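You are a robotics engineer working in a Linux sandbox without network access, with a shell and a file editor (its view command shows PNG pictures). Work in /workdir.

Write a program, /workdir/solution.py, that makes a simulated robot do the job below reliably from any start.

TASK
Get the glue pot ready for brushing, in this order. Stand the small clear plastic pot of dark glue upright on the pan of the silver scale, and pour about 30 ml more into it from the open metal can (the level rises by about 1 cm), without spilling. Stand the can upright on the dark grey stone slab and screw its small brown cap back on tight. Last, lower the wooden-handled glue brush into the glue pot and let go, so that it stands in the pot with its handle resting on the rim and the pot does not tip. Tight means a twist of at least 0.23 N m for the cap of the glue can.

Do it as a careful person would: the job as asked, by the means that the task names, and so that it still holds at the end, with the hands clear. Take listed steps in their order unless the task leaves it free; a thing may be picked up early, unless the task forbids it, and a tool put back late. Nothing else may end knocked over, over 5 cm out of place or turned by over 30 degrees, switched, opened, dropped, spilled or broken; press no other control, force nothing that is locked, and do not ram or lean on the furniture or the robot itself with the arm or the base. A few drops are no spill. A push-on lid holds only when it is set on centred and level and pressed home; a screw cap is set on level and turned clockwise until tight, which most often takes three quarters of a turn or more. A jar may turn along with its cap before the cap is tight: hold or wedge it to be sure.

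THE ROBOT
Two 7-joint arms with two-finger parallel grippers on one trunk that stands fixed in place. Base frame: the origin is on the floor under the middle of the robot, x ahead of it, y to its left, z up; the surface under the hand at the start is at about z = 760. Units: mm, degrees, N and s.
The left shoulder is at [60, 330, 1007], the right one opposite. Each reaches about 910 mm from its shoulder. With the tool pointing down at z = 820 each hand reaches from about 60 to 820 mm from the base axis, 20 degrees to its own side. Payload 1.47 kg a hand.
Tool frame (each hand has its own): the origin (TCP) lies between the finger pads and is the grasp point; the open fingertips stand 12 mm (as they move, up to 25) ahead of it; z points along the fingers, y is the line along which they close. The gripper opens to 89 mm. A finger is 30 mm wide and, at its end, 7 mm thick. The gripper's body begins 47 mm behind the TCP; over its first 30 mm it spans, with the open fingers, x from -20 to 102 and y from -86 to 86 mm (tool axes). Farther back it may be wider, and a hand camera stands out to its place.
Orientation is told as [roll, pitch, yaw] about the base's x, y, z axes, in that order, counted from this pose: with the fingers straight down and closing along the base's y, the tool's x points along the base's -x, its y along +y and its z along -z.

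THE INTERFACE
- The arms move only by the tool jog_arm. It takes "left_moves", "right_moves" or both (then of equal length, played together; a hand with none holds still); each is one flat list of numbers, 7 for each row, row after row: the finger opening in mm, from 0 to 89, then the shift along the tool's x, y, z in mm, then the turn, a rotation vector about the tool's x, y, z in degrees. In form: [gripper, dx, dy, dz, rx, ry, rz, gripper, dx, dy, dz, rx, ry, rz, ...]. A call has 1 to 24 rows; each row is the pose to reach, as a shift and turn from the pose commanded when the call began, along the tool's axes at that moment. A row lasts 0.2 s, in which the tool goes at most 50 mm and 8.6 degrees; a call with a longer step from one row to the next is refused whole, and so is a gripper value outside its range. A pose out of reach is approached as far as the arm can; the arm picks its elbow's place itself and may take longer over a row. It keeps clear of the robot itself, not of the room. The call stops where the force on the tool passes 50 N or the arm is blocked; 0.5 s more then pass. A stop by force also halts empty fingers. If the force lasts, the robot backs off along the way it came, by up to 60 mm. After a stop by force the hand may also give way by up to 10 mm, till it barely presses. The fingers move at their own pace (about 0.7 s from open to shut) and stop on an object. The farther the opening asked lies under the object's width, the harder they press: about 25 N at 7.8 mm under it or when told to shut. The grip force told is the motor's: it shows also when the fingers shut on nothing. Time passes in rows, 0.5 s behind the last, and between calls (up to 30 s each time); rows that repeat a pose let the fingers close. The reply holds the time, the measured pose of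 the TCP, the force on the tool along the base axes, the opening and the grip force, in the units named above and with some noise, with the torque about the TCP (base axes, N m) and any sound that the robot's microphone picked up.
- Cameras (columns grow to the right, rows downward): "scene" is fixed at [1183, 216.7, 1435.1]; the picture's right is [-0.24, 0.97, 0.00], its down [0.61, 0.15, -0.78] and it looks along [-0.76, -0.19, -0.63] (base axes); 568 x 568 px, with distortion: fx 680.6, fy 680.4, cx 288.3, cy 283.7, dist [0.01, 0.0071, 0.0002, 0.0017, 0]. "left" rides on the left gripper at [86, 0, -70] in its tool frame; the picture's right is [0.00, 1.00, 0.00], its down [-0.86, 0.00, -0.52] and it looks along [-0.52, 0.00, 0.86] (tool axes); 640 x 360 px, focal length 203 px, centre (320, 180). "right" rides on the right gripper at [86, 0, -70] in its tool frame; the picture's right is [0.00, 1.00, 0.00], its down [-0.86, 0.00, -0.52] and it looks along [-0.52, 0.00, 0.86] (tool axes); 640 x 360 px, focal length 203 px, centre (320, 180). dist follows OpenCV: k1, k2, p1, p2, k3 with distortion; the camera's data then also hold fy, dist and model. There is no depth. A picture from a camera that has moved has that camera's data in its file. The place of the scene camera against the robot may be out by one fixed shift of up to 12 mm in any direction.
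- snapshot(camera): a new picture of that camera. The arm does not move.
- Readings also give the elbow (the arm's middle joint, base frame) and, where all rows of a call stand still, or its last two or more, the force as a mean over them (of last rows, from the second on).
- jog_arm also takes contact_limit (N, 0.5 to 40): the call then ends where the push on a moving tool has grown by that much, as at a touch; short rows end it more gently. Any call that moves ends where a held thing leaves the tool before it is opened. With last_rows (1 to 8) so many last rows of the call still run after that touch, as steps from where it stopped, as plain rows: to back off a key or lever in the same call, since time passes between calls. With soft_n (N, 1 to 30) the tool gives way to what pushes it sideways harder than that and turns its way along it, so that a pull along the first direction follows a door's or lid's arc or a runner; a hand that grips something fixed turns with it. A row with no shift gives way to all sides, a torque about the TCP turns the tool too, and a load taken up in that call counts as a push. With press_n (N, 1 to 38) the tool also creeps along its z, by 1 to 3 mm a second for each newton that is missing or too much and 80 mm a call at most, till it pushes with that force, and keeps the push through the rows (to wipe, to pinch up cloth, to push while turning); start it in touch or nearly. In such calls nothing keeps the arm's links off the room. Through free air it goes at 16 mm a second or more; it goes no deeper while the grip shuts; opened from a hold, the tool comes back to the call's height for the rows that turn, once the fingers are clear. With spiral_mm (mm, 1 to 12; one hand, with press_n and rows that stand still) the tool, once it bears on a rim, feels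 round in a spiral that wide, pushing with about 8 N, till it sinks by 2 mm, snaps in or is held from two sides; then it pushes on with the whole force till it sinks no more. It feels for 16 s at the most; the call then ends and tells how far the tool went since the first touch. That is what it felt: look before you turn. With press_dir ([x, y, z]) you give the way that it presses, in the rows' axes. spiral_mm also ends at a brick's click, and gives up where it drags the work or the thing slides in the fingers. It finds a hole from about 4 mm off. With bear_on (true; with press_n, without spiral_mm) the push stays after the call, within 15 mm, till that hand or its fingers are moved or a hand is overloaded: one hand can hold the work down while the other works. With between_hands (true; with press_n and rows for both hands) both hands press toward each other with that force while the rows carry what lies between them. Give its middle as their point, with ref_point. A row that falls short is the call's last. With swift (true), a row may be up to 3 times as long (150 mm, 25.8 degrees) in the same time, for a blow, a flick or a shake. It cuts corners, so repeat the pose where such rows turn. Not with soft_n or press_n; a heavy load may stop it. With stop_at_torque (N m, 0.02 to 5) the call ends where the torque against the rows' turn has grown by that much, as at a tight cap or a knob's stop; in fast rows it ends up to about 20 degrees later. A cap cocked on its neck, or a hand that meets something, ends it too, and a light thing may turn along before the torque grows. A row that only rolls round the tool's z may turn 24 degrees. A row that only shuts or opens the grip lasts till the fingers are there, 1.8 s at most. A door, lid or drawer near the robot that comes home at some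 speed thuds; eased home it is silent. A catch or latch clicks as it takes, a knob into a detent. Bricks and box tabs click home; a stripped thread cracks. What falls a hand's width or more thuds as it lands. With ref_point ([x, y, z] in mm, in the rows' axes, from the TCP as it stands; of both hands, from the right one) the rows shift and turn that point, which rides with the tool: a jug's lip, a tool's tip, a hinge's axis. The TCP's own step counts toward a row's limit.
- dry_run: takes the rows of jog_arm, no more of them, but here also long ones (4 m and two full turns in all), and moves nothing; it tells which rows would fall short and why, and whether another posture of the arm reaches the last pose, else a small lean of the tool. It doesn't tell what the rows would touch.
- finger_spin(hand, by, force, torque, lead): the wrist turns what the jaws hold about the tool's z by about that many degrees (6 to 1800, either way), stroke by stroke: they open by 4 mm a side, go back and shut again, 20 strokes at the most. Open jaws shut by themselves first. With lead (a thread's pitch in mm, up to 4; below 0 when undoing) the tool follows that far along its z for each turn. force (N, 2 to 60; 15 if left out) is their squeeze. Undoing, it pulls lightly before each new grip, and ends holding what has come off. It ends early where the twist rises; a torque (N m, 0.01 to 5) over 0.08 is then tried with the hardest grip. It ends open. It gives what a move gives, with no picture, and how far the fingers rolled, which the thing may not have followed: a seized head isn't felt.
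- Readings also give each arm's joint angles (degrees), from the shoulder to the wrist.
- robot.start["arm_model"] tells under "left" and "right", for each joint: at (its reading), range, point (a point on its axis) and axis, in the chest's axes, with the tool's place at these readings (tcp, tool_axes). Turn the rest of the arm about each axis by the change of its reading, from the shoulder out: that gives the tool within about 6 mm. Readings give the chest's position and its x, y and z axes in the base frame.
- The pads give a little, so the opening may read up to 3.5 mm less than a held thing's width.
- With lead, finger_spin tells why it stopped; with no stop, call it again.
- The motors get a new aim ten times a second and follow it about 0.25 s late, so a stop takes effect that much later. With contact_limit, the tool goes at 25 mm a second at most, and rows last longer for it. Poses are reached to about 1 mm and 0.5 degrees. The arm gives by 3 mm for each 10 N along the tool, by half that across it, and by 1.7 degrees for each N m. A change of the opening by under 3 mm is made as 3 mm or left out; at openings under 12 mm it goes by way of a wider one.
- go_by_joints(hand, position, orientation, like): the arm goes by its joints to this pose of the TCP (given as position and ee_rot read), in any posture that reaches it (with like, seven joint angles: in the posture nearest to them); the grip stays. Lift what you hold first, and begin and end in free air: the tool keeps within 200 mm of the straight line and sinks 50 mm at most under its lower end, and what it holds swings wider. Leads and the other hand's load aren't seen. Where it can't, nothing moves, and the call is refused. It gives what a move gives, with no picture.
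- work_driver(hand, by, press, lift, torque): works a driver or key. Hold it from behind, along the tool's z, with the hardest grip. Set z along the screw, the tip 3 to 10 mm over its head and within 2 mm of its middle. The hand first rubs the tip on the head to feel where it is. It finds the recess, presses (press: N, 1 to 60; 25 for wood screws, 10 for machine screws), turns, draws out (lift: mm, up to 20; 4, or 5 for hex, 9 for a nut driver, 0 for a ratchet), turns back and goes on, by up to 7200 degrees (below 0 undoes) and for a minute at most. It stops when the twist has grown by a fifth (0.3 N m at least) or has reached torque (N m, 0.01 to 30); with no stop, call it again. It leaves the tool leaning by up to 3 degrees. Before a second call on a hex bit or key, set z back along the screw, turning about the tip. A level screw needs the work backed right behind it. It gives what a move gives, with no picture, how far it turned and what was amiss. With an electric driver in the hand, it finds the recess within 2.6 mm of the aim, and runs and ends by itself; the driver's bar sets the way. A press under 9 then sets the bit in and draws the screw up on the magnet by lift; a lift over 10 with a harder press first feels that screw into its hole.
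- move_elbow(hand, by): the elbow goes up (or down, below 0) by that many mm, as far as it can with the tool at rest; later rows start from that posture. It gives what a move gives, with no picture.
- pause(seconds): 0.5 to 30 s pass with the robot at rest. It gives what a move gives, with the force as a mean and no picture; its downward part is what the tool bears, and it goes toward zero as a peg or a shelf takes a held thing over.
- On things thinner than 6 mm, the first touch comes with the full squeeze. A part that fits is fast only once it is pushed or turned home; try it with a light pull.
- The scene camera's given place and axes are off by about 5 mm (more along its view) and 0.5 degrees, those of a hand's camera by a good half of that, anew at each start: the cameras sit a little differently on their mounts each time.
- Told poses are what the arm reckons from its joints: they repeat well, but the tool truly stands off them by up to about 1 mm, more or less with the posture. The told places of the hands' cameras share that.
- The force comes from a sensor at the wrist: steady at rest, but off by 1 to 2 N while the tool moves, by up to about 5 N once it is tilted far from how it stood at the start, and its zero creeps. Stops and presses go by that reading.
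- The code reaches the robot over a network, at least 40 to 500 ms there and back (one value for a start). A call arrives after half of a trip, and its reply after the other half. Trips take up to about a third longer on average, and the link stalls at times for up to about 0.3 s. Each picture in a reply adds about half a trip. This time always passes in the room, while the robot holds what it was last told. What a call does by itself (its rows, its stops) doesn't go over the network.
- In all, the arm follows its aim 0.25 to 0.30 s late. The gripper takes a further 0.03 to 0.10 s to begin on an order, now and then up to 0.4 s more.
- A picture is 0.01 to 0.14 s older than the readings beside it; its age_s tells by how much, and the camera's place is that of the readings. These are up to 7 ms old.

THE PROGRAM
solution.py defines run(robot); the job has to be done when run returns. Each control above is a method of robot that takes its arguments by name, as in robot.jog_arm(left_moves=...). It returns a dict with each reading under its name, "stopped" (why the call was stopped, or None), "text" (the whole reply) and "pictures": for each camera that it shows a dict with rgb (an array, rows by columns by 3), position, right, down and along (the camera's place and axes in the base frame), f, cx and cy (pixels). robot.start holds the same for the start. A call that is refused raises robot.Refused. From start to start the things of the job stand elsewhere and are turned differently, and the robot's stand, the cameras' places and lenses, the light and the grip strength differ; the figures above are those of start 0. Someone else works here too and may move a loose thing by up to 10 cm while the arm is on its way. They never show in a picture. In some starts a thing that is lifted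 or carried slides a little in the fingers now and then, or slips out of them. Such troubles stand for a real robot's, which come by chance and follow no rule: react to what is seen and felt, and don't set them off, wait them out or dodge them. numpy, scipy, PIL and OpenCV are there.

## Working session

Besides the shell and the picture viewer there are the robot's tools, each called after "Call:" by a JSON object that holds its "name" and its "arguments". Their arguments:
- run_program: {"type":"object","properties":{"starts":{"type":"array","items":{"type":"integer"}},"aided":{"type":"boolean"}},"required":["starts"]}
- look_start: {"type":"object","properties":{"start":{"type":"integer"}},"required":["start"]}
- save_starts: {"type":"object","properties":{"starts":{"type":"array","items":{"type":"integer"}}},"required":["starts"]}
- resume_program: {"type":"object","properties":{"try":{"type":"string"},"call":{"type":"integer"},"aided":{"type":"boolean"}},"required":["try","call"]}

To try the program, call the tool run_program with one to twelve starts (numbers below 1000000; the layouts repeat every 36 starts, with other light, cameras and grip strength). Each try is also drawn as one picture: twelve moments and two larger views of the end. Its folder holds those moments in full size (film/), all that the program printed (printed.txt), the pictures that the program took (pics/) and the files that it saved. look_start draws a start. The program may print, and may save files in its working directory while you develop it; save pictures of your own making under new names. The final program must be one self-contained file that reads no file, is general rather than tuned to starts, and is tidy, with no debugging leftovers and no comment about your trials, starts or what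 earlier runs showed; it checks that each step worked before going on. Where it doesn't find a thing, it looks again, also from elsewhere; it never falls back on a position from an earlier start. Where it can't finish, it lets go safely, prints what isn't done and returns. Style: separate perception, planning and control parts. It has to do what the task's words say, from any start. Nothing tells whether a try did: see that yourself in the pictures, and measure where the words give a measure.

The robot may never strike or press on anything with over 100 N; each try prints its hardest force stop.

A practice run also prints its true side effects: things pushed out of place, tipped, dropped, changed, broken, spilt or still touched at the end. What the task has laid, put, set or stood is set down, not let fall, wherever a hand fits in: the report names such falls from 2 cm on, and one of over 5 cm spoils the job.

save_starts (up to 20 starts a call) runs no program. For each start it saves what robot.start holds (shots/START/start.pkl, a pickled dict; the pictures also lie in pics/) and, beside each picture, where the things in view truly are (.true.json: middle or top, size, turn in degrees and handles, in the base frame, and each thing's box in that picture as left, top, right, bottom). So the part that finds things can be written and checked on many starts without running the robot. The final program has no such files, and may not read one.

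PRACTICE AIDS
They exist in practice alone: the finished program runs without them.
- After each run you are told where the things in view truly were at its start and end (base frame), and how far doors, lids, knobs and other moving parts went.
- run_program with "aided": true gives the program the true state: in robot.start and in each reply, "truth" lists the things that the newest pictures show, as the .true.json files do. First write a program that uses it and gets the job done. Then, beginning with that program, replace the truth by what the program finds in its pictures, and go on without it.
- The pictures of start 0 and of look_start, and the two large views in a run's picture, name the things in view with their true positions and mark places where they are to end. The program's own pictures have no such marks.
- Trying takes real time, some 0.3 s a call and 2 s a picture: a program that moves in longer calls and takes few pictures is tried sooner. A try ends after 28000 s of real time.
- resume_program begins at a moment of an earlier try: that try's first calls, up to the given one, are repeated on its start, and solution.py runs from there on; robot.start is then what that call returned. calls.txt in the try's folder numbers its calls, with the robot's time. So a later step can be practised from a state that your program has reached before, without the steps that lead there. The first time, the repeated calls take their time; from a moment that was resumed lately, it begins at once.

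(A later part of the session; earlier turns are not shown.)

View /workdir/start0/pics/000_scene.png

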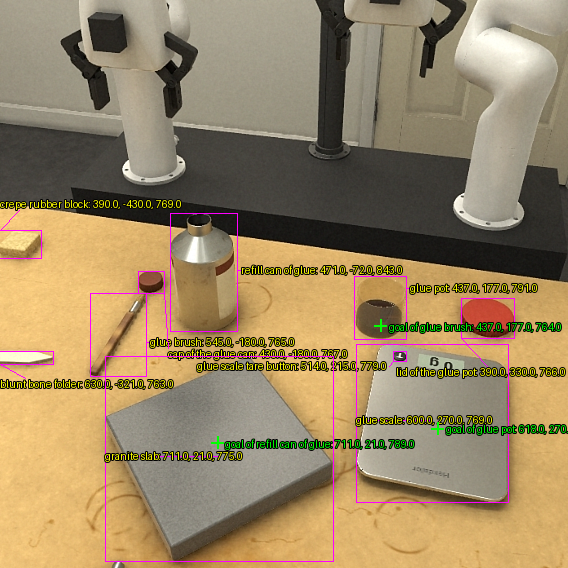

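```bash
cd /workdir; ls runs/015_start0 | head -100 | tr '\n' ' '; wc runs/015_start0/printed.txt; sed -n 1,130p runs/015_start0/printed.txt | cut -c1-210
```

```text
calls.txt film film.png pics printed.txt solution.py v001.pkl v002.pkl v003.pkl v004.pkl v007.pkl v008.pkl v011.pkl v013.pkl v018.pkl v019.pkl v020.pkl v027.pkl v029.pkl v030.pkl v033.pkl v035.pkl v041.pkl v044.pkl v045.pkl v046.pkl v048.pkl v051.pkl v067.pkl v068.pkl v071.pkl v072.pkl v075.pkl v077.pkl v083.pkl v086.pkl v087.pkl v088.pkl v090.pkl v097.pkl v098.pkl v100.pkl v101.pkl v117.pkl v118.pkl v121.pkl v122.pkl v125.pkl v127.pkl v136.pkl v138.pkl v139.pkl v142.pkl v144.pkl v150.pkl v153.pkl v154.pkl v155.pkl v156.pkl v158.pkl v164.pkl v166.pkl v167.pkl v168.pkl v169.pkl v173.pkl v175.pkl v182.pkl v185.pkl v187.pkl v191.pkl v192.pkl v206.pkl v207.pkl v210.pkl v211.pkl v214.pkl v216.pkl v223.pkl v225.pkl v229.pkl v254.pkl v255.pkl v258.pkl v259.pkl v264.pkl v266.pkl v273.pkl v281.pkl v282.pkl v285.pkl v286.pkl v291.pkl v293.pkl v303.pkl v304.pkl v307.pkl v308.pkl v313.pkl v315.pkl   492 11051 55394 runs/015_start0/printed.txt
   route enter room 49 q[  79  -26  -49  101  -24   89 -150]
    5 t4 go_ l [ 480.3  250.  1159.6] q[  77  -25  -48  101  -22   89 -151] F[-0.1 -0.2  0.3] Tz 0.01,-0.01 gap 88.8/0.0   
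   route enter room 48 q[ 105  -78  -35  110  -54  129 -150]
    6 t7 go_ r [ 390.3 -370.  1140.1] q[ 102  -77  -36  110  -52  127 -151] F[-0.6 -0.1  0. ] Tz 0.01,0.0 gap 88.8/0.1   
   v8 n4 L760 wNone scale at [619.1 268.5 778. ] err [ 1.1 -1.5  0. ] true tilt None yaw -90.0 az -0 score 0.99
   v8 n4 L760 wNone slab at [711.7  19.7 790. ] err [ 0.7 -1.3  1. ] true tilt None yaw 45.0 az 45 score 0.96
   v8 n4 L760 wNone glue pot at [437.7 176.  791. ] err [ 0.7 -1.   0. ] true tilt 0 yaw -174.0 az 0 score 0.83
   v8 n4 L778 w120 glue pot at [656.5 160.8 809. ] err [219.5 -16.2  18. ] true tilt 0 yaw -174.0 az 0 score 0.23
   v8 n4 L760 wNone can at [470.8 -72.7 843. ] err [-0.2 -0.7  0. ] true tilt 0 yaw -92.0 az 0 score 0.90
   v8 n4 L790 w120 can at [742.6   8.3 873. ] err [271.6  80.3  30. ] true tilt 0 yaw -92.0 az 0 score 0.35
STEP stand_pot real 18
   route leave room 49 q[ 108  -44  -61  115  -37   90 -126]
    9 t12 go_ l [ 437.6  175.6 1049.7] q[ 106  -42  -61  116  -36   88 -127] F[-0.1 -0.2  0.1] Tz 0.0,0.0 gap 88.8/0.1   
   10 t13 jog l [437.1 176.8 947.9] q[ 106  -44  -70  129  -42   75 -124] F[0.2 0.3 0. ] Tz 0.0,-0.01 gap 88.8/0.2   
   v11 n1 L760 w48 glue pot at [437.3 176.6 791. ] err [ 0.3 -0.4  0. ] true tilt 0 yaw -174.0 az 0 score 0.69
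   12 t15 jog l [436.3 176.3 867.8] q[ 112  -43  -83  135  -49   63 -122] F[0.  0.  0.1] Tz -0.01,0.0 gap 88.8/0.1   
   v13 n1 L760 w48 glue pot at [436.3 176.2 791. ] err [-0.7 -0.8  0. ] true tilt 0 yaw -174.0 az 0 score 0.71
   14 t17 jog l [435.  176.1 848.8] q[ 113  -43  -86  136  -51   60 -121] F[0.1 0.1 0. ] Tz -0.01,0.0 gap 88.8/0.0   
   15 t20 jog l [435.2 176.3 798.7] q[ 120  -43  -97  137  -58   54 -118] F[0.1 0.2 0.2] Tz 0.01,0.0 gap 88.8/0.1 {'contact_limit': 5}  
   16 t22 jog l [435.1 176.5 798.8] q[ 120  -43  -97  137  -58   54 -118] F[0.  0.1 0.1] Tz 0.0,0.0 gap 67.7/24.5   
   17 t23 jog l [435.2 176.2 832.5] q[ 115  -42  -90  137  -53   58 -120] F[ 0.2  0.2 -1.2] Tz -0.01,0.0 gap 67.7/24.5   
   v18 HELD glue pot at [440.2 176.2 819.9] err [ 3.2 -0.8 -5.1] true tilt 0 yaw -174.0 moved [-5.1 -0.   5.6] pivot [0. 0. 0.] score 0.74
   v20 n2 L760 w120 scale at [621.4 267.1 778. ] err [ 3.4 -2.9  0. ] true tilt None yaw -90.0 az 0 score 0.61
   21 t28 jog l [608.6 258.7 831.9] q[ 131  -53 -108  103  -56   68 -138] F[ 0.1  0.  -1.1] Tz 0.01,0.0 gap 67.7/24.7   
   22 t29 jog l [603.2 258.3 835.1] q[ 130  -53 -108  104  -55   68 -138] F[ 0.   0.1 -1.3] Tz 0.0,0.0 gap 67.7/25.2   
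   23 t31 jog l [603.7 258.6 816.9] q[ 131  -54 -109  105  -57   66 -137] F[0.  0.3 0.3] Tz 0.02,0.0 gap 67.7/25.1 {'contact_limit': 3} stopped in row 6 (left hand): the force on the tool changed by as much as 
   24 t32 jog l [603.7 258.7 816.9] q[ 131  -54 -109  105  -57   66 -138] F[-0.1  0.2  0.1] Tz 0.01,0.0 gap 88.8/0.0   
   25 t34 jog l [603.5 258.8 887.3] q[ 128  -50 -102  102  -51   73 -140] F[0.2 0.3 0.3] Tz -0.01,0.0 gap 88.8/0.0   
   26 t36 jog l [ 604.2  258.7 1050.3] q[ 131  -41  -95   83  -41   92 -147] F[0.1 0.  0. ] Tz 0.0,0.0 gap 88.8/0.2   
   route enter room 49 q[ 100  -41  -55   99  -39   98 -138]
   28 t39 go_ l [ 479.9  250.3 1160.1] q[  98  -39  -55   99  -37   97 -139] F[0.1 0.2 0.2] Tz 0.0,0.0 gap 88.8/0.0   
   v30 n3 L760 wNone scale at [618.9 269.2 778. ] err [ 0.9 -0.8  0. ] true tilt None yaw -90.0 az 0 score 1.00
   v30 n3 L760 wNone slab at [712.1  19.3 790. ] err [ 1.1 -1.7  1. ] true tilt None yaw 45.0 az 45 score 0.97
   v30 n3 L760 wNone glue pot at [615.1 258.7 791. ] err [  9.1  -0.3 -18. ] true tilt 0 yaw -173.0 az 0 score 0.85
   v30 n3 L778 w120 glue pot at [605.7 257.9 809. ] err [-0.3 -1.1  0. ] true tilt 0 yaw -173.0 az 0 score 0.76
   v30 n3 L760 wNone can at [470.8 -72.2 843. ] err [-0.2 -0.2  0. ] true tilt 0 yaw -92.0 az 0 score 0.77
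   v30 n3 L790 w120 can at [672.6 -36.3 873. ] err [201.6  35.7  30. ] true tilt 0 yaw -92.0 az 0 score 0.24
STEP top_up real 80
   route leave room 14 q[ 79  -9  -6 137 -92  64 125]
   31 t49 go_ l [ 376.   -63.9 1049.8] q[ 79  -9  -6 137 -92  64 125] F[ 1.2 -0.7  0.2] Tz 0.08,0.0 gap 88.8/0.1   
   32 t51 jog l [375.8 -63.7 910. ] q[  77   10   -4  138 -100   65  148] F[ 1.2 -0.9  0.1] Tz 0.09,-0.01 gap 88.8/0.1   
   v33 n1 L760 w48 can at [470.2 -72.6 843. ] err [-0.8 -0.6  0. ] true tilt 0 yaw -92.0 az 0 score 0.86
   34 t53 jog l [414.9 -67.8 861.8] q[  74   20   -6  133 -107   63  154] F[ 1.  -0.9  0. ] Tz 0.1,0.0 gap 88.8/0.1   
   v35 n1 L760 w48 can at [469.6 -73.1 843. ] err [-1.4 -1.1  0. ] true tilt 0 yaw -92.0 az 0 score 0.98
   36 t54 jog l [414.  -68.7 840.1] q[  74   24   -5  132 -108   64  157] F[ 1.  -0.6 -0.1] Tz 0.04,0.0 gap 88.8/0.1   
   37 t57 jog l [464.3 -72.5 839.9] q[  69   27   -8  127 -112   59  156] F[ 1.  -0.7  0. ] Tz 0.05,0.0 gap 88.8/0.0 {'contact_limit': 5}  
   38 t59 pau l [464.1 -72.6 840.2] q[  69   27   -8  127 -112   59  156] F[ 1.1 -0.6  0. ] Tz 0.05,0.0 gap 88.8/0.1   
   39 t61 jog l [464.2 -72.6 840.2] q[  69   27   -8  127 -112   59  156] F[ 0.6 -0.6  0.2] Tz 0.02,0.0 gap 85.5/25.2   
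   40 t62 jog l [463.6 -71.7 869.7] q[  69   22   -8  128 -111   58  153] F[ 1.4 -0.6 -4.1] Tz 0.05,0.0 gap 85.5/24.9   
   v41 HELD can at [476.  -71.8 870.6] err [ 5.   0.2 -1.4] true tilt 0 yaw -92.0 moved [-7.4 -1.   2.4] pivot [ 0.  -1.6  0. ] score 0.95
   42 t65 pau l [463.6 -72.  869.9] q[  69   22   -8  128 -111   58  153] F[ 1.1 -0.7 -4.2] Tz 0.07,0.0 gap 85.5/24.6   
   43 t67 jog l [457.  -72.2 982. ] q[  68    6   -7  130 -103   54  135] F[ 0.9 -0.7 -4.2] Tz 0.07,0.0 gap 85.1/24.1   
   v44 HELD can at [467.8 -72.2 977.8] err [ 5.8 -0.2 -2.2] true tilt 3 yaw -89.0 moved [-5.8 -1.   7.1] pivot [ 0.  -0.7  0. ] score 0.92
   WEIGHT (np.float64(4.260000000000001), np.float64(30.386802673968774)) brink 86.43535350675174
   v46 n2 L778 w120 glue pot at [606.3 256.5 809. ] err [ 0.3 -2.5  0. ] true tilt 0 yaw -173.0 az 0 score 0.44
   47 t73 jog l [541.6 344.  985.7] q[  46  -17  -32  151 -117   54  136] F[-0.1 -0.2 -4.5] Tz 0.01,-0.01 gap 85.1/23.6   
   v48 HELD can at [548.6 349.3 982. ] err [ 3.6  2.3 -2. ] true tilt 2 yaw -53.0 moved [-3.8 -1.   6.5] pivot [ 0.  -0.2  0. ] score 0.99
   route look room 47 q[  73   18  -26   86   -4   67 -130]
   49 t77 go_ r [ 470.   113.  1049.5] q[  70   18  -22   86   -6   68 -129] F[0.1 0.1 0.3] Tz 0.05,0.0 gap 88.8/0.1   
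   50 t78 jog r [509.3 113.9 884.5] q[  65   30  -20   96   -2   45 -131] F[0.3 0.3 0. ] Tz 0.02,-0.01 gap 88.8/0.0   
   v51 DISPLAY 106 real 159
   52 t81 jog l [543.2 344.7 908.8] q[  46   -1  -32  151 -124   55  154] F[ 0.2 -0.2 -4.6] Tz 0.02,-0.01 gap 85.1/23.6   
   53 t84 jog l [552.  329.7 901.9] q[  49    8  -29  145 -110   61  124] F[-0.3  0.4 -4.7] Tz -0.09,-0.01 gap 85.1/24.3   
   54 t86 jog l [555.2 323.4 890.8] q[  50   13  -27  142 -107   63  116] F[-0.3  0.1 -4.9] Tz -0.04,-0.02 gap 85.1/23.4   
Setback: the left hand didn't get there: it fell short.
   55 t87 jog l [553.3 329.8 904. ] q[  49    8  -28  145 -111   61  123] F[ 0.   0.1 -5. ] Tz -0.02,-0.01 gap 85.1/23.7   
   56 t89 jog l [545.1 344.3 910.2] q[  44    0  -30  151 -124   56  154] F[ 0.1 -0.1 -4.4] Tz 0.01,-0.01 gap 85.1/24.2   
   57 t91 jog l [545.3 344.1 987.1] q[  46  -16  -32  151 -119   55  137] F[ 0.1  0.  -4.5] Tz 0.0,-0.01 gap 85.1/23.8   
   58 t94 jog l [527.1 224.2 984.5] q[  52  -13  -21  150 -109   57  137] F[ 1.2  0.2 -4.3] Tz 0.04,-0.06 gap 85.1/23.0  stopped in row 10 (right hand): the force on the tool passed its limit at 52 N (the readi
While clearing the left hand: the left hand didn't get there: stopped in row 10 (right hand): the force on the tool passed its limit at 52 N (the readings are from after the stop) (hand on the other arm); the c
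   59 t96 jog l [522.1 173.3 957.2] q[  55   -6  -18  147 -109   56  143] F[16.9 41.   1.4] Tz -0.05,0.97 gap 85.1/23.3   
While clearing the left hand: the left hand didn't get there: it fell short.
   60 t97 jog l [521.6 172.4 956.3] q[  55   -6  -18  147 -109   56  143] F[17.  41.3  1.5] Tz -0.04,0.94 gap 85.1/23.5 {'contact_limit': 4}  
   61 t98 jog l [521.8 172.3 955.9] q[  54   -6  -18  148 -110   56  144] F[17.2 40.6  1.2] Tz -0.02,0.95 gap 85.1/0.0   
   62 t99 jog l [514.8 176.5 958.8] q[  54   -8  -16  148 -107   57  143] F[1.2 1.2 0. ] Tz -0.05,-0.11 gap 88.8/0.8  stopped in row 2 (left hand): the force on the tool passed its limit at 60 N (the readings a
While clearing the left hand: the left hand didn't get there: stopped in row 2 (left hand): the force on the tool passed its limit at 60 N (the readings are from after the stop) (hand on the other arm); the com
   63 t101 jog r [466.8  27.5 906.8] q[  64   10  -20  119   -8   40 -129] F[  3.9  -4.7 -20.2] Tz -0.51,-0.25 gap 83.6/0.2   
While clearing the right hand: the right hand didn't get there: it fell short.
   64 t102 jog r [448.8  30.6 991.4] q[  64    0  -19  117   -9   48 -128] F[0.2 0.4 0.5] Tz 0.04,-0.01 gap 88.8/0.1   
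While clearing the right hand: the right hand didn't get there: it fell short.
   65 t104 jog r [ 430.5   24.5 1059.1] q[  64   -5  -17  112  -10   59 -127] F[0.2 0.2 0.3] Tz 0.02,-0.01 gap 88.8/0.0   
   66 t105 jog r [ 430.5   24.4 1058.3] q[  64   -5  -17  112  -10   59 -127] F[0.4 0.  0.2] Tz 0.01,0.01 gap 88.8/0.1   
   route enter room 45 q[-92 -55  52  97  50 108 150]
   69 t110 go_ l [ 479.9  250.1 1160. ] q[-90 -53  53  98  48 107 151] F[-0.1  0.   0.4] Tz -0.01,-0.01 gap 84.7/0.1   
   route enter room 48 q[ 105  -78  -35  110  -54  129 -150]
   70 t113 go_ r [ 390.5 -370.2 1139.6] q[ 102  -77  -36  110  -52  127 -152] F[0.1 0.  0.2] Tz 0.0,0.0 gap 88.8/0.0   
   v72 n4 L760 wNone scale at [619.2 269.7 778. ] err [ 1.2 -0.3  0. ] true tilt None yaw -90.0 az -0 score 0.92
   v72 n4 L760 wNone slab at [712.4  19.5 790. ] err [ 1.4 -1.5  1. ] true tilt None yaw 45.0 az 45 score 0.99
   v72 n4 L760 wNone glue pot at [617. 263. 791.] err [ 11.   4. -18.] true tilt 0 yaw -173.0 az 0 score 0.71
   v72 n4 L778 w120 glue pot at [606.4 258.1 809. ] err [ 0.4 -0.9  0. ] true tilt 0 yaw -173.0 az 0 score 0.76
   v72 n4 L760 wNone can at [517.2 137.7 843. ] err [ 1.2 -1.3  0. ] true tilt 0 yaw -63.0 az 0 score 0.59
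   v72 n4 L778 w120 can at [711.  165.6 861. ] err [195.   26.6  18. ] true tilt 0 yaw -63.0 az 0 score 0.33
   v72 n4 L790 w120 can at [681.4  39.9 873. ] err [165.4 -99.1  30. ] true tilt 0 yaw -63.0 az 0 score 0.25
STEP top_up real 253
   route leave room 14 q[  8 -36  42 153 -75  42 120]
   73 t119 go_ l [ 424.4  115.  1049.7] q[  8 -36  42 153 -75  42 120] F[0.6 0.  0. ] Tz 0.01,-0.01 gap 84.7/0.1   
   74 t121 jog l [425.3 114.9 910.4] q[ -8  -7  67 154 -97  63 152] F[ 0.8 -0.6  0.1] Tz 0.11,-0.01 gap 88.8/0.0   
   v75 n1 L760 w48 can at [516.7 138.2 843. ] err [ 0.7 -0.8  0. ] true tilt 0 yaw -63.0 az 0 score 0.93
   76 t122 jog l [463.7 125.3 862. ] q[  -9   18   60  151 -114   81  155] F[ 0.5 -0.7  0.1] Tz 0.1,0.0 gap 88.8/0.1   
   v77 n1 L760 w48 can at [515.3 137.4 843. ] err [-0.7 -1.6  0. ] true tilt 0 yaw -63.0 az 0 score 0.94
   78 t124 jog l [463.  124.3 840.7] q[  -5   25   57  150 -116   86  157] F[ 0.4 -0.5  0.1] Tz 0.07,-0.01 gap 88.8/0.0   
   79 t127 jog l [511.  136.2 840. ] q[  -8   26   52  146 -124   82  154] F[ 0.4 -0.5 -0.1] Tz 0.06,-0.01 gap 88.8/0.0 {'contact_limit': 5}  
   80 t128 pau l [510.8 136.1 840. ] q[  -8   26   52  146 -124   82  154] F[ 0.5 -0.5 -0.1] Tz 0.07,-0.01 gap 88.8/0.1   
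   81 t130 jog l [510.7 136.2 840.1] q[  -8   26   52  146 -124   82  154] F[ 0.3 -0.9  0. ] Tz 0.08,0.0 gap 84.0/25.5   
   82 t132 jog l [510.3 136.3 870.2] q[ -13   19   57  147 -120   76  152] F[ 0.6 -0.2 -4.3] Tz 0.03,0.0 gap 84.0/24.7   
   v83 HELD can at [521.  139.9 871.3] err [ 5.   0.9 -1.7] true tilt 0 yaw -63.0 moved [-6.3 -1.   2.1] pivot [ 0.  -1.2  0. ] score 0.95
   84 t134 pau l [510.4 136.1 870.2] q[ -13   19   57  146 -120   76  152] F[ 0.5 -0.3 -4.3] Tz 0.04,0.0 gap 84.0/24.9   
   85 t136 jog l [504.4 134.  982.6] q[ -16  -16   55  146 -100   43  140] F[ 0.4 -0.3 -4.6] Tz 0.04,0.0 gap 84.0/25.2   
   v86 HELD can at [514.8 137.6 983.4] err [ 3.8  1.6 -1.6] true tilt 1 yaw -63.0 moved [-5.9 -1.   2.1] pivot [ 0.  -1.1  0. ] score 0.98
   WEIGHT (np.float64(4.25), np.float64(29.92011015847293)) brink 86.46812639743605
   v88 n2 L778 w120 glue pot at [607.8 258.2 809. ] err [ 1.8 -0.8  0. ] true tilt 0 yaw -173.0 az 0 score 0.27
   89 t140 jog l [544.7 344.6 981.2] q[ -29  -16   39  149 -117   37  147] F[ 0.1 -0.1 -4.3] Tz 0.02,0.0 gap 84.0/24.7   
   v90 HELD can at [553.2 350.7 982.2] err [ 3.2  2.7 -1.8] true tilt 1 yaw -47.0 moved [-5.4 -1.   1.9] pivot [ 0.  -0.8  0. ] score 0.96
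   route look room 47 q[  48   24    1   72   -4   81 -126]
   91 t144 go_ r [ 473.6  112.1 1049.7] q[  46   25    3   72   -5   81 -125] F[0.4 0.  0. ] Tz 0.0,-0.01 gap 88.8/0.0   
   92 t146 jog r [518.7 114.1 876.7] q[  43   35    3   84   -6   58 -126] F[-0.1 -0.4  0.1] Tz 0.0,0.01 gap 88.8/0.2   
   93 t148 jog l [544.5 344.1 904.8] q[ -28    0   42  151 -125   54  156] F[ 0.1  0.  -4.6] Tz 0.0,0.01 gap 84.0/25.3   
   94 t151 jog l [552.3 331.1 899. ] q[ -22    9   44  146 -114   69  120] F[-0.5  0.  -4.8] Tz -0.04,0.0 gap 84.0/24.7   
   95 t153 jog l [557.3 322.2 882.6] q[ -19   19   44  142 -113   81  107] F[-0.8  0.  -4.4] Tz -0.1,0.01 gap 84.0/24.6   
   96 t155 jog l [552.3 331.  880. ] q[ -16   22   42  142 -113   86   94] F[-0.2 -0.1 -4.8] Tz -0.03,0.01 gap 84.0/24.6   
   v97 HELD can at [560.9 335.3 881.4] err [1.9 2.3 0.4] true tilt 60 yaw -36.0 moved [-4.6 -1.   1.8] pivot [ 0.  -0.6  0. ] score 0.88
   v98 n1 L778 w48 glue pot at [606.2 256.6 809. ] err [ 0.2 -2.4  0. ] true tilt 0 yaw -173.0 az 0 score 0.61
   99 t158 jog l [550.8 335.  884.8] q[ -14   23   40  142 -113   90   85] F[-0.5  0.  -5.2] Tz -0.04,0.01 gap 83.6/24.8   
   v100 HELD can at [560.2 339.7 886.1] err [3.2 3.7 0.1] true tilt 70 yaw -26.0 moved [-5.5 -1.   2. ] pivot [ 0.  -0.8  0. ] score 0.77
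   v101 DISPLAY 106 real 365
  102 t160 jog l [552.  331.3 880.3] q[ -16   21   41  142 -113   86   94] F[-0.4  0.3 -4.7] Tz -0.08,0.01 gap 83.6/24.9   
  103 t161 jog r [517.1 114.5 889.8] q[  43   34    3   83   -6   60 -126] F[0.4 0.  0.1] Tz -0.06,-0.01 gap 88.8/0.1   
Setback: the right hand didn't get there: it fell short.
  104 t163 jog l [558.  322.  883.1] q[ -18   18   43  142 -113   80  107] F[-0.3  0.1 -4.6] Tz -0.04,-0.01 gap 83.6/24.4   
  105 t164 jog l [552.4 330.9 899.6] q[ -23    9   44  146 -114   69  120] F[-0.3  0.  -4.4] Tz -0.03,-0.01 gap 83.6/24.7   
```

```bash
cd /workdir; sed -n 50,58p runs/015_start0/calls.txt | cut -c1-400; ls runs/015_start0/film; sed -n 130,330p runs/015_start0/printed.txt | cut -c1-190 | grep -v "L7[679]. w\(None\|120\)"
```

```text
50 78.5 s jog_arm
51 78.8 s snapshot
52 81.0 s jog_arm
53 83.9 s jog_arm
54 85.5 s jog_arm
55 86.9 s jog_arm
56 89.4 s jog_arm
57 91.0 s jog_arm
58 93.7 s jog_arm
00_0s.png
01_28s.png
02_55s.png
03_89s.png
04_119s.png
05_153s.png
06_192s.png
07_242s.png
08_302s.png
09_435s.png
10_546s.png
11_657s.png
  105 t164 jog l [552.4 330.9 899.6] q[ -23    9   44  146 -114   69  120] F[-0.3  0.  -4.4] Tz -0.03,-0.01 gap 83.6/24.7   
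  106 t167 jog l [545.  344.1 905.9] q[ -27    0   41  151 -125   54  155] F[ 0.  -0.3 -4.1] Tz 0.03,-0.01 gap 83.6/24.6   
  107 t168 jog l [545.  343.8 982. ] q[ -31  -17   40  149 -117   37  147] F[ 0.  -0.3 -4.5] Tz 0.03,-0.01 gap 83.6/25.0   
  108 t171 jog l [529.3 237.8 982.3] q[ -22  -18   48  148 -104   40  143] F[ 0.7  0.4 -5.9] Tz 0.05,-0.06 gap 83.6/24.3  stopped in row 9 (right hand): the force on the tool passed its limi
While clearing the left hand: the left hand didn't get there: stopped in row 9 (right hand): the force on the tool passed its limit at 59 N (the readings are from after the stop) (hand on th
  109 t173 jog l [515.8 169.  888.7] q[ -22    8   60  149 -120   64  156] F[-0.2 -0.7 -5.4] Tz 0.12,-0.03 gap 83.6/25.2  stopped in row 8 (right hand): the arm was blocked; the commanded po
While clearing the left hand: the left hand didn't get there: stopped in row 8 (right hand): the arm was blocked; the commanded pose is now the measured one.
  110 t175 jog l [515.5 168.  884.4] q[ -21   10   59  149 -121   67  156] F[ 0.6 -0.2 -4.4] Tz 0.1,0.0 gap 83.6/24.6 {'contact_limit': 4} stopped in row 4 (left hand): the force on the tool
  111 t176 jog l [516.7 168.1 884.8] q[ -21   11   59  149 -121   68  156] F[2.4 1.2 0.6] Tz 0.05,0.1 gap 88.4/0.0   
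  112 t178 jog l [449.8 150.9 903.1] q[ -16   -8   65  156 -105   58  158] F[ 0.3 -0.8  0.3] Tz 0.1,0.0 gap 88.8/0.1   
  113 t180 jog l [ 448.9  149.3 1049.9] q[ -1 -39  40 154 -80  32 123] F[ 0.5 -0.4 -0.2] Tz 0.05,0.0 gap 88.8/0.1   
  114 t181 jog r [486.6  20.4 879.7] q[  34   21    6  104   -2   55 -133] F[0.  0.  0.2] Tz 0.02,-0.02 gap 88.8/0.0   
While clearing the right hand: the right hand didn't get there: it fell short.
  115 t183 jog r [486.8  20.6 948.9] q[  33   17    7   98   -2   65 -133] F[ 0.3 -0.4  0. ] Tz 0.04,-0.01 gap 88.8/0.1   
  116 t184 jog r [ 487.6   20.7 1048.7] q[  33   16    8   84   -2   81 -133] F[ 0.1  0.  -0.2] Tz 0.04,-0.01 gap 88.8/0.0   
   route enter room 46 q[-92 -56  52  97  51 109 150]
  119 t189 go_ l [ 480.2  249.2 1160.2] q[-90 -54  52  98  49 107 151] F[ 0.  -0.3  0.2] Tz 0.01,-0.01 gap 88.8/0.1   
   route enter room 47 q[ 105  -78  -35  110  -54  129 -150]
  120 t192 go_ r [ 390.2 -369.9 1140.5] q[ 102  -76  -36  110  -52  126 -152] F[0.3 0.2 0.3] Tz 0.0,-0.01 gap 88.8/0.0   
STEP stand_can real 452
   route leave room 14 q[ -49   45  125  149 -102  108  122]
  123 t199 go_ l [ 413.1   93.8 1050. ] q[ -49   44  126  149 -102  108  122] F[ 0.6 -0.3  0. ] Tz 0.04,-0.01 gap 88.8/0.1   
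  124 t201 jog l [414.5  95.  910.2] q[ -26   32   92  152 -107  101  146] F[ 0.4 -0.5  0.2] Tz 0.07,-0.01 gap 88.8/0.1   
   v125 n1 L760 w48 can at [508.6 117.  843. ] err [  4.6 -25.   -8. ] true tilt 18 yaw -103.0 az 0 score 0.73
  126 t202 jog l [456.  104.1 862.7] q[ -17   36   73  149 -117   98  149] F[ 0.2 -0.6  0.5] Tz 0.07,0.0 gap 88.8/0.0   
   v127 n1 L760 w48 can at [510.  117.4 843. ] err [  6.  -24.6  -8. ] true tilt 18 yaw -103.0 az 0 score 0.62
  128 t204 jog l [458.4 104.  840.2] q[ -12   39   67  148 -120  100  151] F[ 0.5 -0.8  0.3] Tz 0.11,0.0 gap 88.8/0.0   
  129 t207 jog l [506.9 116.9 840.7] q[ -17   39   64  144 -127   95  147] F[0.  0.1 0.4] Tz 0.09,-0.01 gap 88.8/0.0 {'contact_limit': 5}  
  130 t209 pau l [506.6 116.4 840.4] q[ -17   39   64  144 -127   94  148] F[-0.2  0.2  0.1] Tz 0.09,0.0 gap 88.8/0.0   
  131 t210 jog l [507.1 116.5 840.7] q[ -16   39   64  144 -127   95  147] F[ 0.5 -0.6  0.1] Tz 0.08,0.0 gap 0.0/19.2   
Setback: the fingers have missed the can.
  132 t212 jog l [507.1 116.5 840.7] q[ -16   39   64  144 -127   95  147] F[ 0.4 -0.6  0.3] Tz 0.08,-0.01 gap 24.8/0.1   
  133 t213 jog l [441.3  99.9 859. ] q[ -14   37   73  150 -115  101  150] F[ 0.4 -0.4 -0.1] Tz 0.05,-0.01 gap 24.8/0.0   
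  134 t216 jog l [ 440.   100.2 1050.8] q[ -54   42  125  148 -104  102  121] F[ 0.5 -0.5  0. ] Tz 0.06,-0.01 gap 24.8/0.0   
  135 t217 jog l [ 440.   100.2 1050.5] q[ -54   41  125  148 -104  102  121] F[ 0.4 -0.4  0.1] Tz 0.05,-0.01 gap 88.8/0.0   
   route enter room 45 q[-92 -55  52  97  50 108 150]
  137 t222 go_ l [ 480.2  249.6 1160.1] q[-90 -54  53  98  48 107 151] F[0.2 0.  0.2] Tz -0.01,-0.01 gap 88.8/0.0   
STEP stand_can real 529
   route leave room 14 q[ -52   60  117  150 -122  107  110]
  140 t229 go_ l [ 482.6  114.2 1050.3] q[ -52   59  117  150 -121  106  110] F[ 0.5 -0.9 -0.1] Tz 0.14,-0.01 gap 88.8/0.0   
  141 t231 jog l [483.8 116.3 909.7] q[ -40   54   90  153 -133  106  129] F[ 0.3 -0.7  0.4] Tz 0.09,0.0 gap 88.8/0.1   
   v142 n1 L760 w48 can at [575.  132.3 843. ] err [-0.  -0.7  0. ] true tilt 0 yaw -101.0 az 0 score 0.93
  143 t233 jog l [521.6 122.8 861.9] q[ -35   55   76  148 -142  101  132] F[ 0.5 -0.8  0.1] Tz 0.1,0.0 gap 88.8/0.1   
   v144 n1 L760 w48 can at [574.2 132.6 843. ] err [-0.8 -0.4  0. ] true tilt 0 yaw -101.0 az 0 score 0.78
  145 t234 jog l [520.3 122.3 839.5] q[ -32   57   72  147 -144  103  134] F[ 0.5 -0.7  0.2] Tz 0.1,-0.01 gap 88.8/0.0   
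  146 t237 jog l [570.2 132.4 839.8] q[ -34   56   69  141 -148   95  131] F[ 0.6 -0.5 -0.1] Tz 0.07,0.0 gap 88.8/0.0 {'contact_limit': 5}  
  147 t239 pau l [569.8 132.1 839.8] q[ -34   56   69  141 -148   95  131] F[ 0.6 -0.7 -0.2] Tz 0.1,0.0 gap 88.8/0.1   
  148 t240 jog l [569.8 132.1 839.9] q[ -34   56   69  141 -148   95  131] F[ 0.4 -0.7  0.2] Tz 0.17,0.0 gap 85.5/25.2   
  149 t242 jog l [569.5 132.  869.6] q[ -38   54   75  142 -145   93  129] F[ 0.7 -0.7 -4. ] Tz 0.11,-0.01 gap 85.5/25.3   
   v150 HELD can at [577.8 134.6 871.3] err [ 2.8  0.6 -1.7] true tilt 0 yaw -101.0 moved [-3.7 -1.   1.3] pivot [ 0.  -0.6  0. ] score 0.94
  151 t244 pau l [569.6 132.1 869.6] q[ -38   54   75  142 -145   93  129] F[ 0.7 -0.6 -4.1] Tz 0.09,-0.01 gap 85.5/24.6   
  152 t246 jog l [566.2 130.6 981. ] q[ -52   50   97  142 -132   89  118] F[ 0.7 -0.5 -4.1] Tz 0.08,-0.01 gap 85.5/24.9   
   v153 HELD can at [574.4 133.2 982.8] err [ 2.4  1.2 -1.2] true tilt 0 yaw -101.0 moved [-3.5 -1.   1.2] pivot [ 0.  -0.6  0. ] score 0.98
   WEIGHT (np.float64(3.89), np.float64(28.08689358872389)) brink 88.1504507524281
   v154 HELD can at [574.3 133.2 982.9] err [ 2.3  1.2 -1.1] true tilt 0 yaw -101.0 moved [-3.4 -1.   1.2] pivot [ 0.  -0.6  0. ] score 0.98
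   route leave room 50 q[ -16   59   75  102 -136   84  108]
  157 t252 jog l [704.9  18.8 982.1] q[ -16   60   76  102 -137   85  108] F[ 0.3 -0.4 -4.1] Tz 0.06,-0.01 gap 85.5/25.2   
   v158 HELD can at [714.3  21.8 983.6] err [ 4.3  1.8 -1.4] true tilt 1 yaw -100.0 moved [-4.8 -1.   1.5] pivot [ 0.  -0.9  0. ] score 0.98
  159 t255 jog l [702.8  17.7 886.3] q[ -13   67   68  102 -145   86  115] F[ 0.4 -1.1 -4.1] Tz 0.14,-0.01 gap 85.5/24.7   
  160 t257 jog l [703.6  17.6 870.1] q[ -12   68   66  102 -146   86  116] F[ 0.8 -1.2 -3.2] Tz 0.11,-0.01 gap 85.5/24.6 {'contact_limit': 4} stopped in row 6 (left hand): the force on the t
  161 t260 jog l [703.6  17.5 868.8] q[ -12   68   66  102 -146   86  116] F[ 0.5 -0.5  0. ] Tz 0.08,-0.01 gap 88.8/0.1   
  162 t261 jog l [637.3   3.3 888.9] q[ -12   64   70  113 -141   94  119] F[ 0.7 -0.3 -0.1] Tz 0.04,-0.01 gap 88.8/0.0   
  163 t263 jog l [ 637.8    4.1 1049.4] q[ -20   54   87  110 -129   93  106] F[ 0.6 -0.8  0.4] Tz 0.1,-0.01 gap 88.8/0.1   
   route enter room 45 q[-92 -55  52  97  50 108 150]
  165 t268 go_ l [ 480.3  250.  1160. ] q[-90 -53  53  98  48 107 151] F[ 0.2 -0.2  0.1] Tz 0.0,0.0 gap 88.8/0.1   
STEP cap_can real 629
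   route leave room 43 q[-50 -66  80 106  65  51  -1]
Setback: the robot refused a move: it found no way there; nothing moved.
STEP cap_can real 641
   route leave room 43 q[ -7  61 104 106 -99  85  78]
  170 t282 go_ l [ 425.6 -178.7 1050.4] q[ -8  57 102 106 -96  81  78] F[ 1.  -1.   0.7] Tz 0.05,-0.01 gap 88.8/0.0   
  171 t284 jog l [ 426.  -178.3 1050.4] q[ -8  57 102 106 -96  81  78] F[ 0.9 -0.9  0.7] Tz 0.04,-0.01 gap 54.8/0.0   
  172 t285 jog l [ 426.5 -179.5  900.2] q[  -7   64   87  115 -111   73   91] F[ 0.7 -1.   0.6] Tz 0.04,0.0 gap 54.8/0.1   
   v173 n1 L760 w48 cap at [ 430.4 -180.9  767.5] err [ 0.4 -0.9  0.5] true tilt 0 yaw 90.0 az 0 score 1.00
  174 t287 jog l [ 426.1 -180.6  835.5] q[  -4   68   80  115 -118   70   96] F[ 0.9 -0.8  0.8] Tz 0.0,0.0 gap 54.8/0.1   
   v175 n1 L760 w48 cap at [ 430.4 -181.1  767.5] err [ 0.4 -1.1  0.5] true tilt 0 yaw 90.0 az 0 score 1.00
  176 t289 jog l [ 427.2 -180.1  815.5] q[  -3   69   77  115 -120   69   97] F[ 1.  -0.5  0.8] Tz -0.01,0.0 gap 54.8/0.1   
  177 t290 jog l [ 427.2 -179.9  789.9] q[  -2   71   75  114 -124   69   99] F[ 0.7 -0.8  0.5] Tz 0.03,0.0 gap 54.8/0.0 {'contact_limit': 5}  
  178 t292 jog l [ 427.2 -179.9  790.1] q[  -2   71   75  114 -124   69   99] F[ 0.6 -0.9  0.6] Tz 0.04,0.0 gap 36.6/24.7   
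  179 t293 jog l [ 426.4 -180.4  810.6] q[  -3   69   77  115 -121   69   98] F[ 1.  -0.9  0.4] Tz 0.03,0.0 gap 36.6/24.9   
  180 t296 jog l [ 427.  -178.7 1020. ] q[ -9  59  99 109 -99  79  81] F[ 0.6 -1.   0.1] Tz 0.04,0.0 gap 36.6/24.7   
  181 t298 jog l [ 656.1   30.2 1015. ] q[ -35   66   98  103 -102   71   64] F[ 0.5 -1.2  0.4] Tz 0.07,0.0 gap 36.6/25.1   
   v182 n1 L790 w48 can at [709.9  18.1 873. ] err [ 0.9 -0.9  0. ] true tilt 0 yaw -100.0 az 0 score 0.85
   route take room 21 q[ 124  -53  -96  111   57   21 -118]
  183 t302 go_ r [ 665.1  -90.1 1050.1] q[ 124  -53  -96  111   58   21 -118] F[0.5 0.7 1.4] Tz 0.02,0.02 gap 88.8/0.1   
  184 t304 jog r [665.9 -90.  954.4] q[ 128  -65 -101  112   57   17 -130] F[0.4 0.8 1.6] Tz 0.01,-0.01 gap 88.8/0.1   
   v185 n1 L790 w48 can at [711.2  18.7 873. ] err [ 2.2 -0.3  0. ] true tilt 0 yaw -100.0 az 0 score 0.90
  186 t305 jog r [686.9 -44.2 899.5] q[ 138  -74 -104  104   56   13 -135] F[0.5 0.8 1.4] Tz 0.04,0.0 gap 88.8/0.0   
   v187 n1 L790 w48 can at [711.4  19.  873. ] err [2.4 0.  0. ] true tilt 0 yaw -100.0 az 0 score 0.97
  188 t307 jog r [686.7 -43.6 844.6] q[ 140  -80 -107  101   55   14 -141] F[0.7 0.6 1.5] Tz 0.05,0.06 gap 88.8/0.0   
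  189 t310 jog r [709.8  11.9 844.5] q[ 150  -83 -107   91   54   12 -139] F[0.4 0.6 1.4] Tz 0.04,0.01 gap 88.8/0.0 {'contact_limit': 5}  
  190 t312 jog r [709.2  12.2 844.8] q[ 150  -83 -107   92   54   12 -139] F[0.3 0.6 1.4] Tz 0.05,0.08 gap 85.5/24.1   
   v191 n1 L984 w48 cap at [660.   29.4 991.8] err [ 1.  -0.6 -0.2] true tilt 0 yaw 103.0 az 0 score 0.76
   v192 n1 L790 w48 can at [711.1  18.8 873. ] err [ 1.1 -1.2  0. ] true tilt 0 yaw -101.0 az 0 score 0.83
  193 t315 jog l [708.3  19.3 995.3] q[ -27   70   93   92 -105   68   60] F[ 0.6 -0.8  0.5] Tz 0.04,0.08 gap 36.6/24.8   
  194 t316 jog l [708.2  19.6 985.7] q[ -27   70   92   92 -105   67   60] F[ 0.5 -0.3  1.3] Tz 0.01,0.1 gap 36.6/24.8 {'contact_limit': 4} stopped in row 4 (left hand): the force on the too
  195 t335 jog l [707.1  19.5 976.4] q[ -28   67   88   94 -104   63   62] F[ 0.  -0.6  7.4] Tz -0.02,0.03 gap 36.6/25.0 {'press_n': 8}  
  196 t338 jog l [709.3  21.7 975.7] q[-32  84  98  84 -76  57 -11] F[-0.6 -1.8  7.6] Tz -0.01,0.03 gap 36.6/24.9 {'stop_at_torque': 0.33}  
  197 t339 jog l [709.1  21.6 975.7] q[-32  83  98  84 -76  57 -11] F[ 1.  -1.4  0.6] Tz -0.04,0.05 gap 48.8/0.1   
  198 t342 jog l [708.1  20.7 970. ] q[ -28   65   86   93 -102   61   62] F[ 0.8 -0.5  0. ] Tz 0.02,0.03 gap 48.8/0.0   
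Setback: the left hand didn't get there: it fell short.
  199 t343 jog l [ 662.    31.6 1020.7] q[-35  60  94 102 -97  65  64] F[ 0.6 -0.7  0.6] Tz 0.05,-0.01 gap 48.8/0.0   
  200 t344 jog l [ 663.4   31.8 1049.6] q[-35  58  96  99 -93  66  61] F[ 0.7 -0.7  0.5] Tz 0.06,0.04 gap 48.8/0.1   
  201 t346 jog l [ 663.3   31.3 1050. ] q[-35  58  96  99 -93  66  61] F[ 0.6 -0.7  0.4] Tz 0.05,0.08 gap 88.8/0.0   
  202 t347 jog r [709.2  12.2 844.8] q[ 150  -83 -107   92   54   11 -139] F[0.5 0.7 1.5] Tz 0.03,0.02 gap 88.8/0.0   
  203 t348 jog r [682.1 -52.  854.8] q[ 137  -80 -106  104   53   13 -139] F[0.4 0.6 1.7] Tz 0.04,0.02 gap 88.8/0.0   
  204 t351 jog r [ 681.3  -51.3 1044.9] q[ 133  -55  -99  106   56   17 -118] F[ -1.7   0.4 -10.9] Tz 0.15,0.12 gap 88.8/0.1   
While clearing the right hand: the right hand didn't get there: it fell short.
  205 t352 jog r [ 655.4 -115.1 1060.1] q[ 118  -52  -94  114   55   23 -115] F[0.5 0.7 1.6] Tz 0.05,0.02 gap 88.8/0.1   
While clearing the right hand: the right hand didn't get there: it fell short.
   route enter room 46 q[-92 -56  52  97  51 109 150]
  208 t358 go_ l [ 480.4  250.2 1160.6] q[-90 -54  53  98  49 107 151] F[ 0.  -0.3  0. ] Tz 0.0,0.02 gap 88.8/0.0   
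   route enter room 47 q[ 106  -79  -35  110  -54  130 -149]
  209 t361 go_ r [ 389.8 -369.9 1140.4] q[ 103  -77  -36  110  -53  127 -151] F[0.  0.1 0.5] Tz 0.01,-0.02 gap 88.8/0.1   
   v211 n4 L790 w40 capped can at [711.3  19.3 873. ] err [1.3 0.3 0. ] true tilt 0 yaw -101.0 az 0 score 0.99
STEP cap_can real 823
   route take room 26 q[  43    7  -28  122  127   45 -138]
  212 t368 go_ r [ 635.3  -70.3 1049.5] q[  47    7  -32  122  127   45 -138] F[0.6 1.4 1.7] Tz -0.01,-0.08 gap 88.8/0.0   
  213 t370 jog r [635.8 -69.2 955.4] q[  38   18  -25  125  136   56 -148] F[0.8 1.4 1.4] Tz 0.0,-0.04 gap 88.8/0.1   
   v214 n1 L790 w48 capped can at [712.5  20.8 873. ] err [2.5 1.8 0. ] true tilt 0 yaw -101.0 az 0 score 1.00
  215 t371 jog r [669.6 -29.8 900.8] q[  38   32  -22  115  142   59 -149] F[1.  1.2 1.6] Tz 0.01,-0.02 gap 88.8/0.1   
   v216 n1 L790 w48 capped can at [712.4  20.3 873. ] err [2.4 1.3 0. ] true tilt 0 yaw -101.0 az 0 score 0.99
  217 t373 jog r [669.6 -30.3 846. ] q[  36   39  -21  114  146   64 -153] F[1.  1.2 1.9] Tz 0.0,-0.02 gap 88.8/0.0   
  218 t376 jog r [708.1  15.5 845.4] q[  38   46  -19  100  148   57 -150] F[0.7 1.4 1.9] Tz 0.0,-0.06 gap 88.8/0.0 {'contact_limit': 5}  
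  219 t378 jog r [708.   15.7 845.9] q[  38   46  -19  100  148   57 -150] F[0.5 1.4 1.6] Tz 0.0,-0.11 gap 84.4/25.1   
   route leave room 23 q[ -17   60   94   79 -100   82   67]
  220 t382 go_ l [ 706.4   19.  1085.2] q[-18  56  90  79 -95  79  67] F[ 0.7 -0.5  0.9] Tz 0.05,0.0 gap 88.8/0.0   
  221 t384 jog l [ 706.8   19.8 1084.5] q[-18  56  90  79 -95  79  67] F[ 0.4 -0.7  0.3] Tz 0.06,-0.06 gap 54.8/0.0   
  222 t385 jog l [ 706.9   19.8 1084.4] q[-18  56  90  79 -95  79  67] F[ 0.3 -0.6  0.4] Tz 0.04,-0.07 gap 54.8/0.0   
   v223 n1 L790 w48 capped can at [711.1  19.2 873. ] err [1.1 0.2 0. ] true tilt 0 yaw -102.0 az 0 score 1.00
  224 t387 jog l [ 706.2   19.1 1018.5] q[ -20   60   87   86 -100   74   73] F[-0.1 -0.5  0.7] Tz 0.04,0.0 gap 54.8/0.1   
   v225 n1 L790 w48 capped can at [709.7  18.2 873. ] err [-0.3 -0.8  0. ] true tilt 0 yaw -102.0 az 0 score 1.00
  226 t388 jog l [706.   18.2 998.8] q[ -21   61   86   88 -101   73   74] F[ 0.2 -0.6  0.4] Tz 0.04,-0.03 gap 54.8/0.1   
  227 t390 jog l [705.4  18.7 973.5] q[ -21   62   83   90 -102   71   77] F[ 0.3 -0.8  0.7] Tz 0.07,-0.06 gap 54.8/0.1 {'contact_limit': 5}  
  228 t392 jog l [705.3  18.8 973.8] q[ -21   62   84   90 -102   71   77] F[ 0.5 -0.8  0.5] Tz 0.07,-0.06 gap 36.6/24.4   
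   v229 n1 L943 w48 cap at [710.8  19.  950.8] err [ 0.8 -0.  -2.2] true tilt 0 yaw 52.0 az 0 score 0.69
  230 t395 jog l [707.2  22.7 973.2] q[-34  79  94  91 -86  52  11] F[ 0.1 -1.3  0.6] Tz 0.01,-0.05 gap 36.6/24.5 {'stop_at_torque': 0.33}  
  231 t396 jog l [707.9  23.6 972.6] q[-34  79  94  91 -86  52  11] F[ 1.  -1.3  0.6] Tz 0.0,-0.08 gap 48.5/0.2   
  232 t399 jog l [706.1  19.3 973.2] q[ -21   62   84   90 -102   71   76] F[ 0.3 -0.6  0.5] Tz 0.03,0.03 gap 48.5/0.1   
  233 t401 jog l [706.   18.8 973.5] q[ -21   62   84   90 -102   71   76] F[ 0.9 -1.1  0.6] Tz 0.01,-0.02 gap 36.6/25.3   
  234 t404 jog l [707.1  22.8 973. ] q[-34  78  93  91 -85  51  11] F[ 2.2 -2.6  2.8] Tz 0.0,-0.05 gap 36.6/24.5 {'stop_at_torque': 0.33}  
  235 t405 jog l [707.1  23.2 972.6] q[-34  78  93  91 -85  51  11] F[ 1.2 -1.2  0.3] Tz -0.04,0.05 gap 48.8/0.0   
  236 t407 jog l [706.2  19.8 972.5] q[ -21   61   83   90 -102   70   77] F[ 0.4 -0.4  0.6] Tz 0.03,-0.06 gap 48.5/0.1   
  237 t409 jog l [705.8  18.8 972.7] q[ -21   61   83   90 -102   70   77] F[ 0.2 -0.8  0.7] Tz 0.03,-0.07 gap 36.6/24.9   
  238 t412 jog l [707.2  23.  972.1] q[-34  77  92  91 -85  50  12] F[ 1.2 -3.4  0.4] Tz 0.02,-0.08 gap 36.6/25.3 {'stop_at_torque': 0.33}  
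  239 t413 jog l [707.4  23.3 972.1] q[-34  77  92  91 -84  50  11] F[ 0.9 -1.5  0.4] Tz 0.02,-0.05 gap 48.5/0.0   
  240 t416 jog l [706.1  19.6 971.9] q[ -21   60   82   90 -101   70   77] F[ 0.5 -0.5  0.4] Tz 0.04,-0.02 gap 48.5/0.1   
  241 t417 jog l [705.9  19.  973.1] q[ -21   60   82   90 -101   70   77] F[ 1.  -0.8  3.1] Tz 0.09,-0.04 gap 36.3/24.7   
  242 t420 jog l [707.   22.7 972.7] q[-34  77  93  91 -85  51  12] F[ 2.4 -3.2  3. ] Tz 0.13,-0.16 gap 36.3/24.5 {'stop_at_torque': 0.33}  
  243 t422 jog l [707.6  23.3 971.3] q[-34  77  93  91 -85  51  12] F[ 1.1 -1.1  0.3] Tz -0.04,0.03 gap 48.5/0.0   
  244 t424 jog l [705.9  19.4 971.7] q[ -21   60   81   90 -101   68   77] F[ 0.3 -0.4  0.3] Tz 0.02,-0.06 gap 48.5/0.0   
  245 t425 jog l [705.5  18.9 972.2] q[ -21   60   82   90 -101   68   77] F[ 0.  -0.9  0.7] Tz 0.05,-0.04 gap 36.3/24.7   
  246 t427 jog l [705.4  20.1 972.2] q[ -26   62   84   93 -101   62   68] F[ 0.2 -1.4  0.7] Tz -0.3,0.34 gap 36.3/24.5 {'stop_at_torque': 0.33} stopped in row 3 (left hand): the torque grew
  247 t428 jog l [705.4  20.  972.2] q[ -26   62   84   93 -101   62   68] F[ 0.6 -0.7  0.6] Tz 0.04,-0.07 gap 54.8/0.1   
  248 t430 jog l [ 658.3   26.6 1023.8] q[-33  56  92 101 -95  66  70] F[ 0.4 -0.8  0.3] Tz 0.05,-0.06 gap 54.8/0.1   
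  249 t431 jog l [ 658.7   25.9 1049.6] q[-32  54  93  98 -92  68  67] F[ 0.6 -0.7  0.5] Tz 0.04,-0.06 gap 54.8/0.1   
  250 t432 jog l [ 659.    26.1 1049.6] q[-32  54  93  98 -92  68  67] F[ 0.7 -0.7  0.5] Tz 0.04,-0.07 gap 88.8/0.0   
  251 t434 jog r [708.   16.1 846. ] q[  38   46  -19  100  148   57 -150] F[0.9 1.5 1.5] Tz 0.04,-0.05 gap 88.8/0.1   
  252 t435 jog r [661.8 -36.9 856.1] q[  36   36  -21  116  145   63 -153] F[0.6 1.3 1.6] Tz 0.04,-0.06 gap 88.8/0.2   
```

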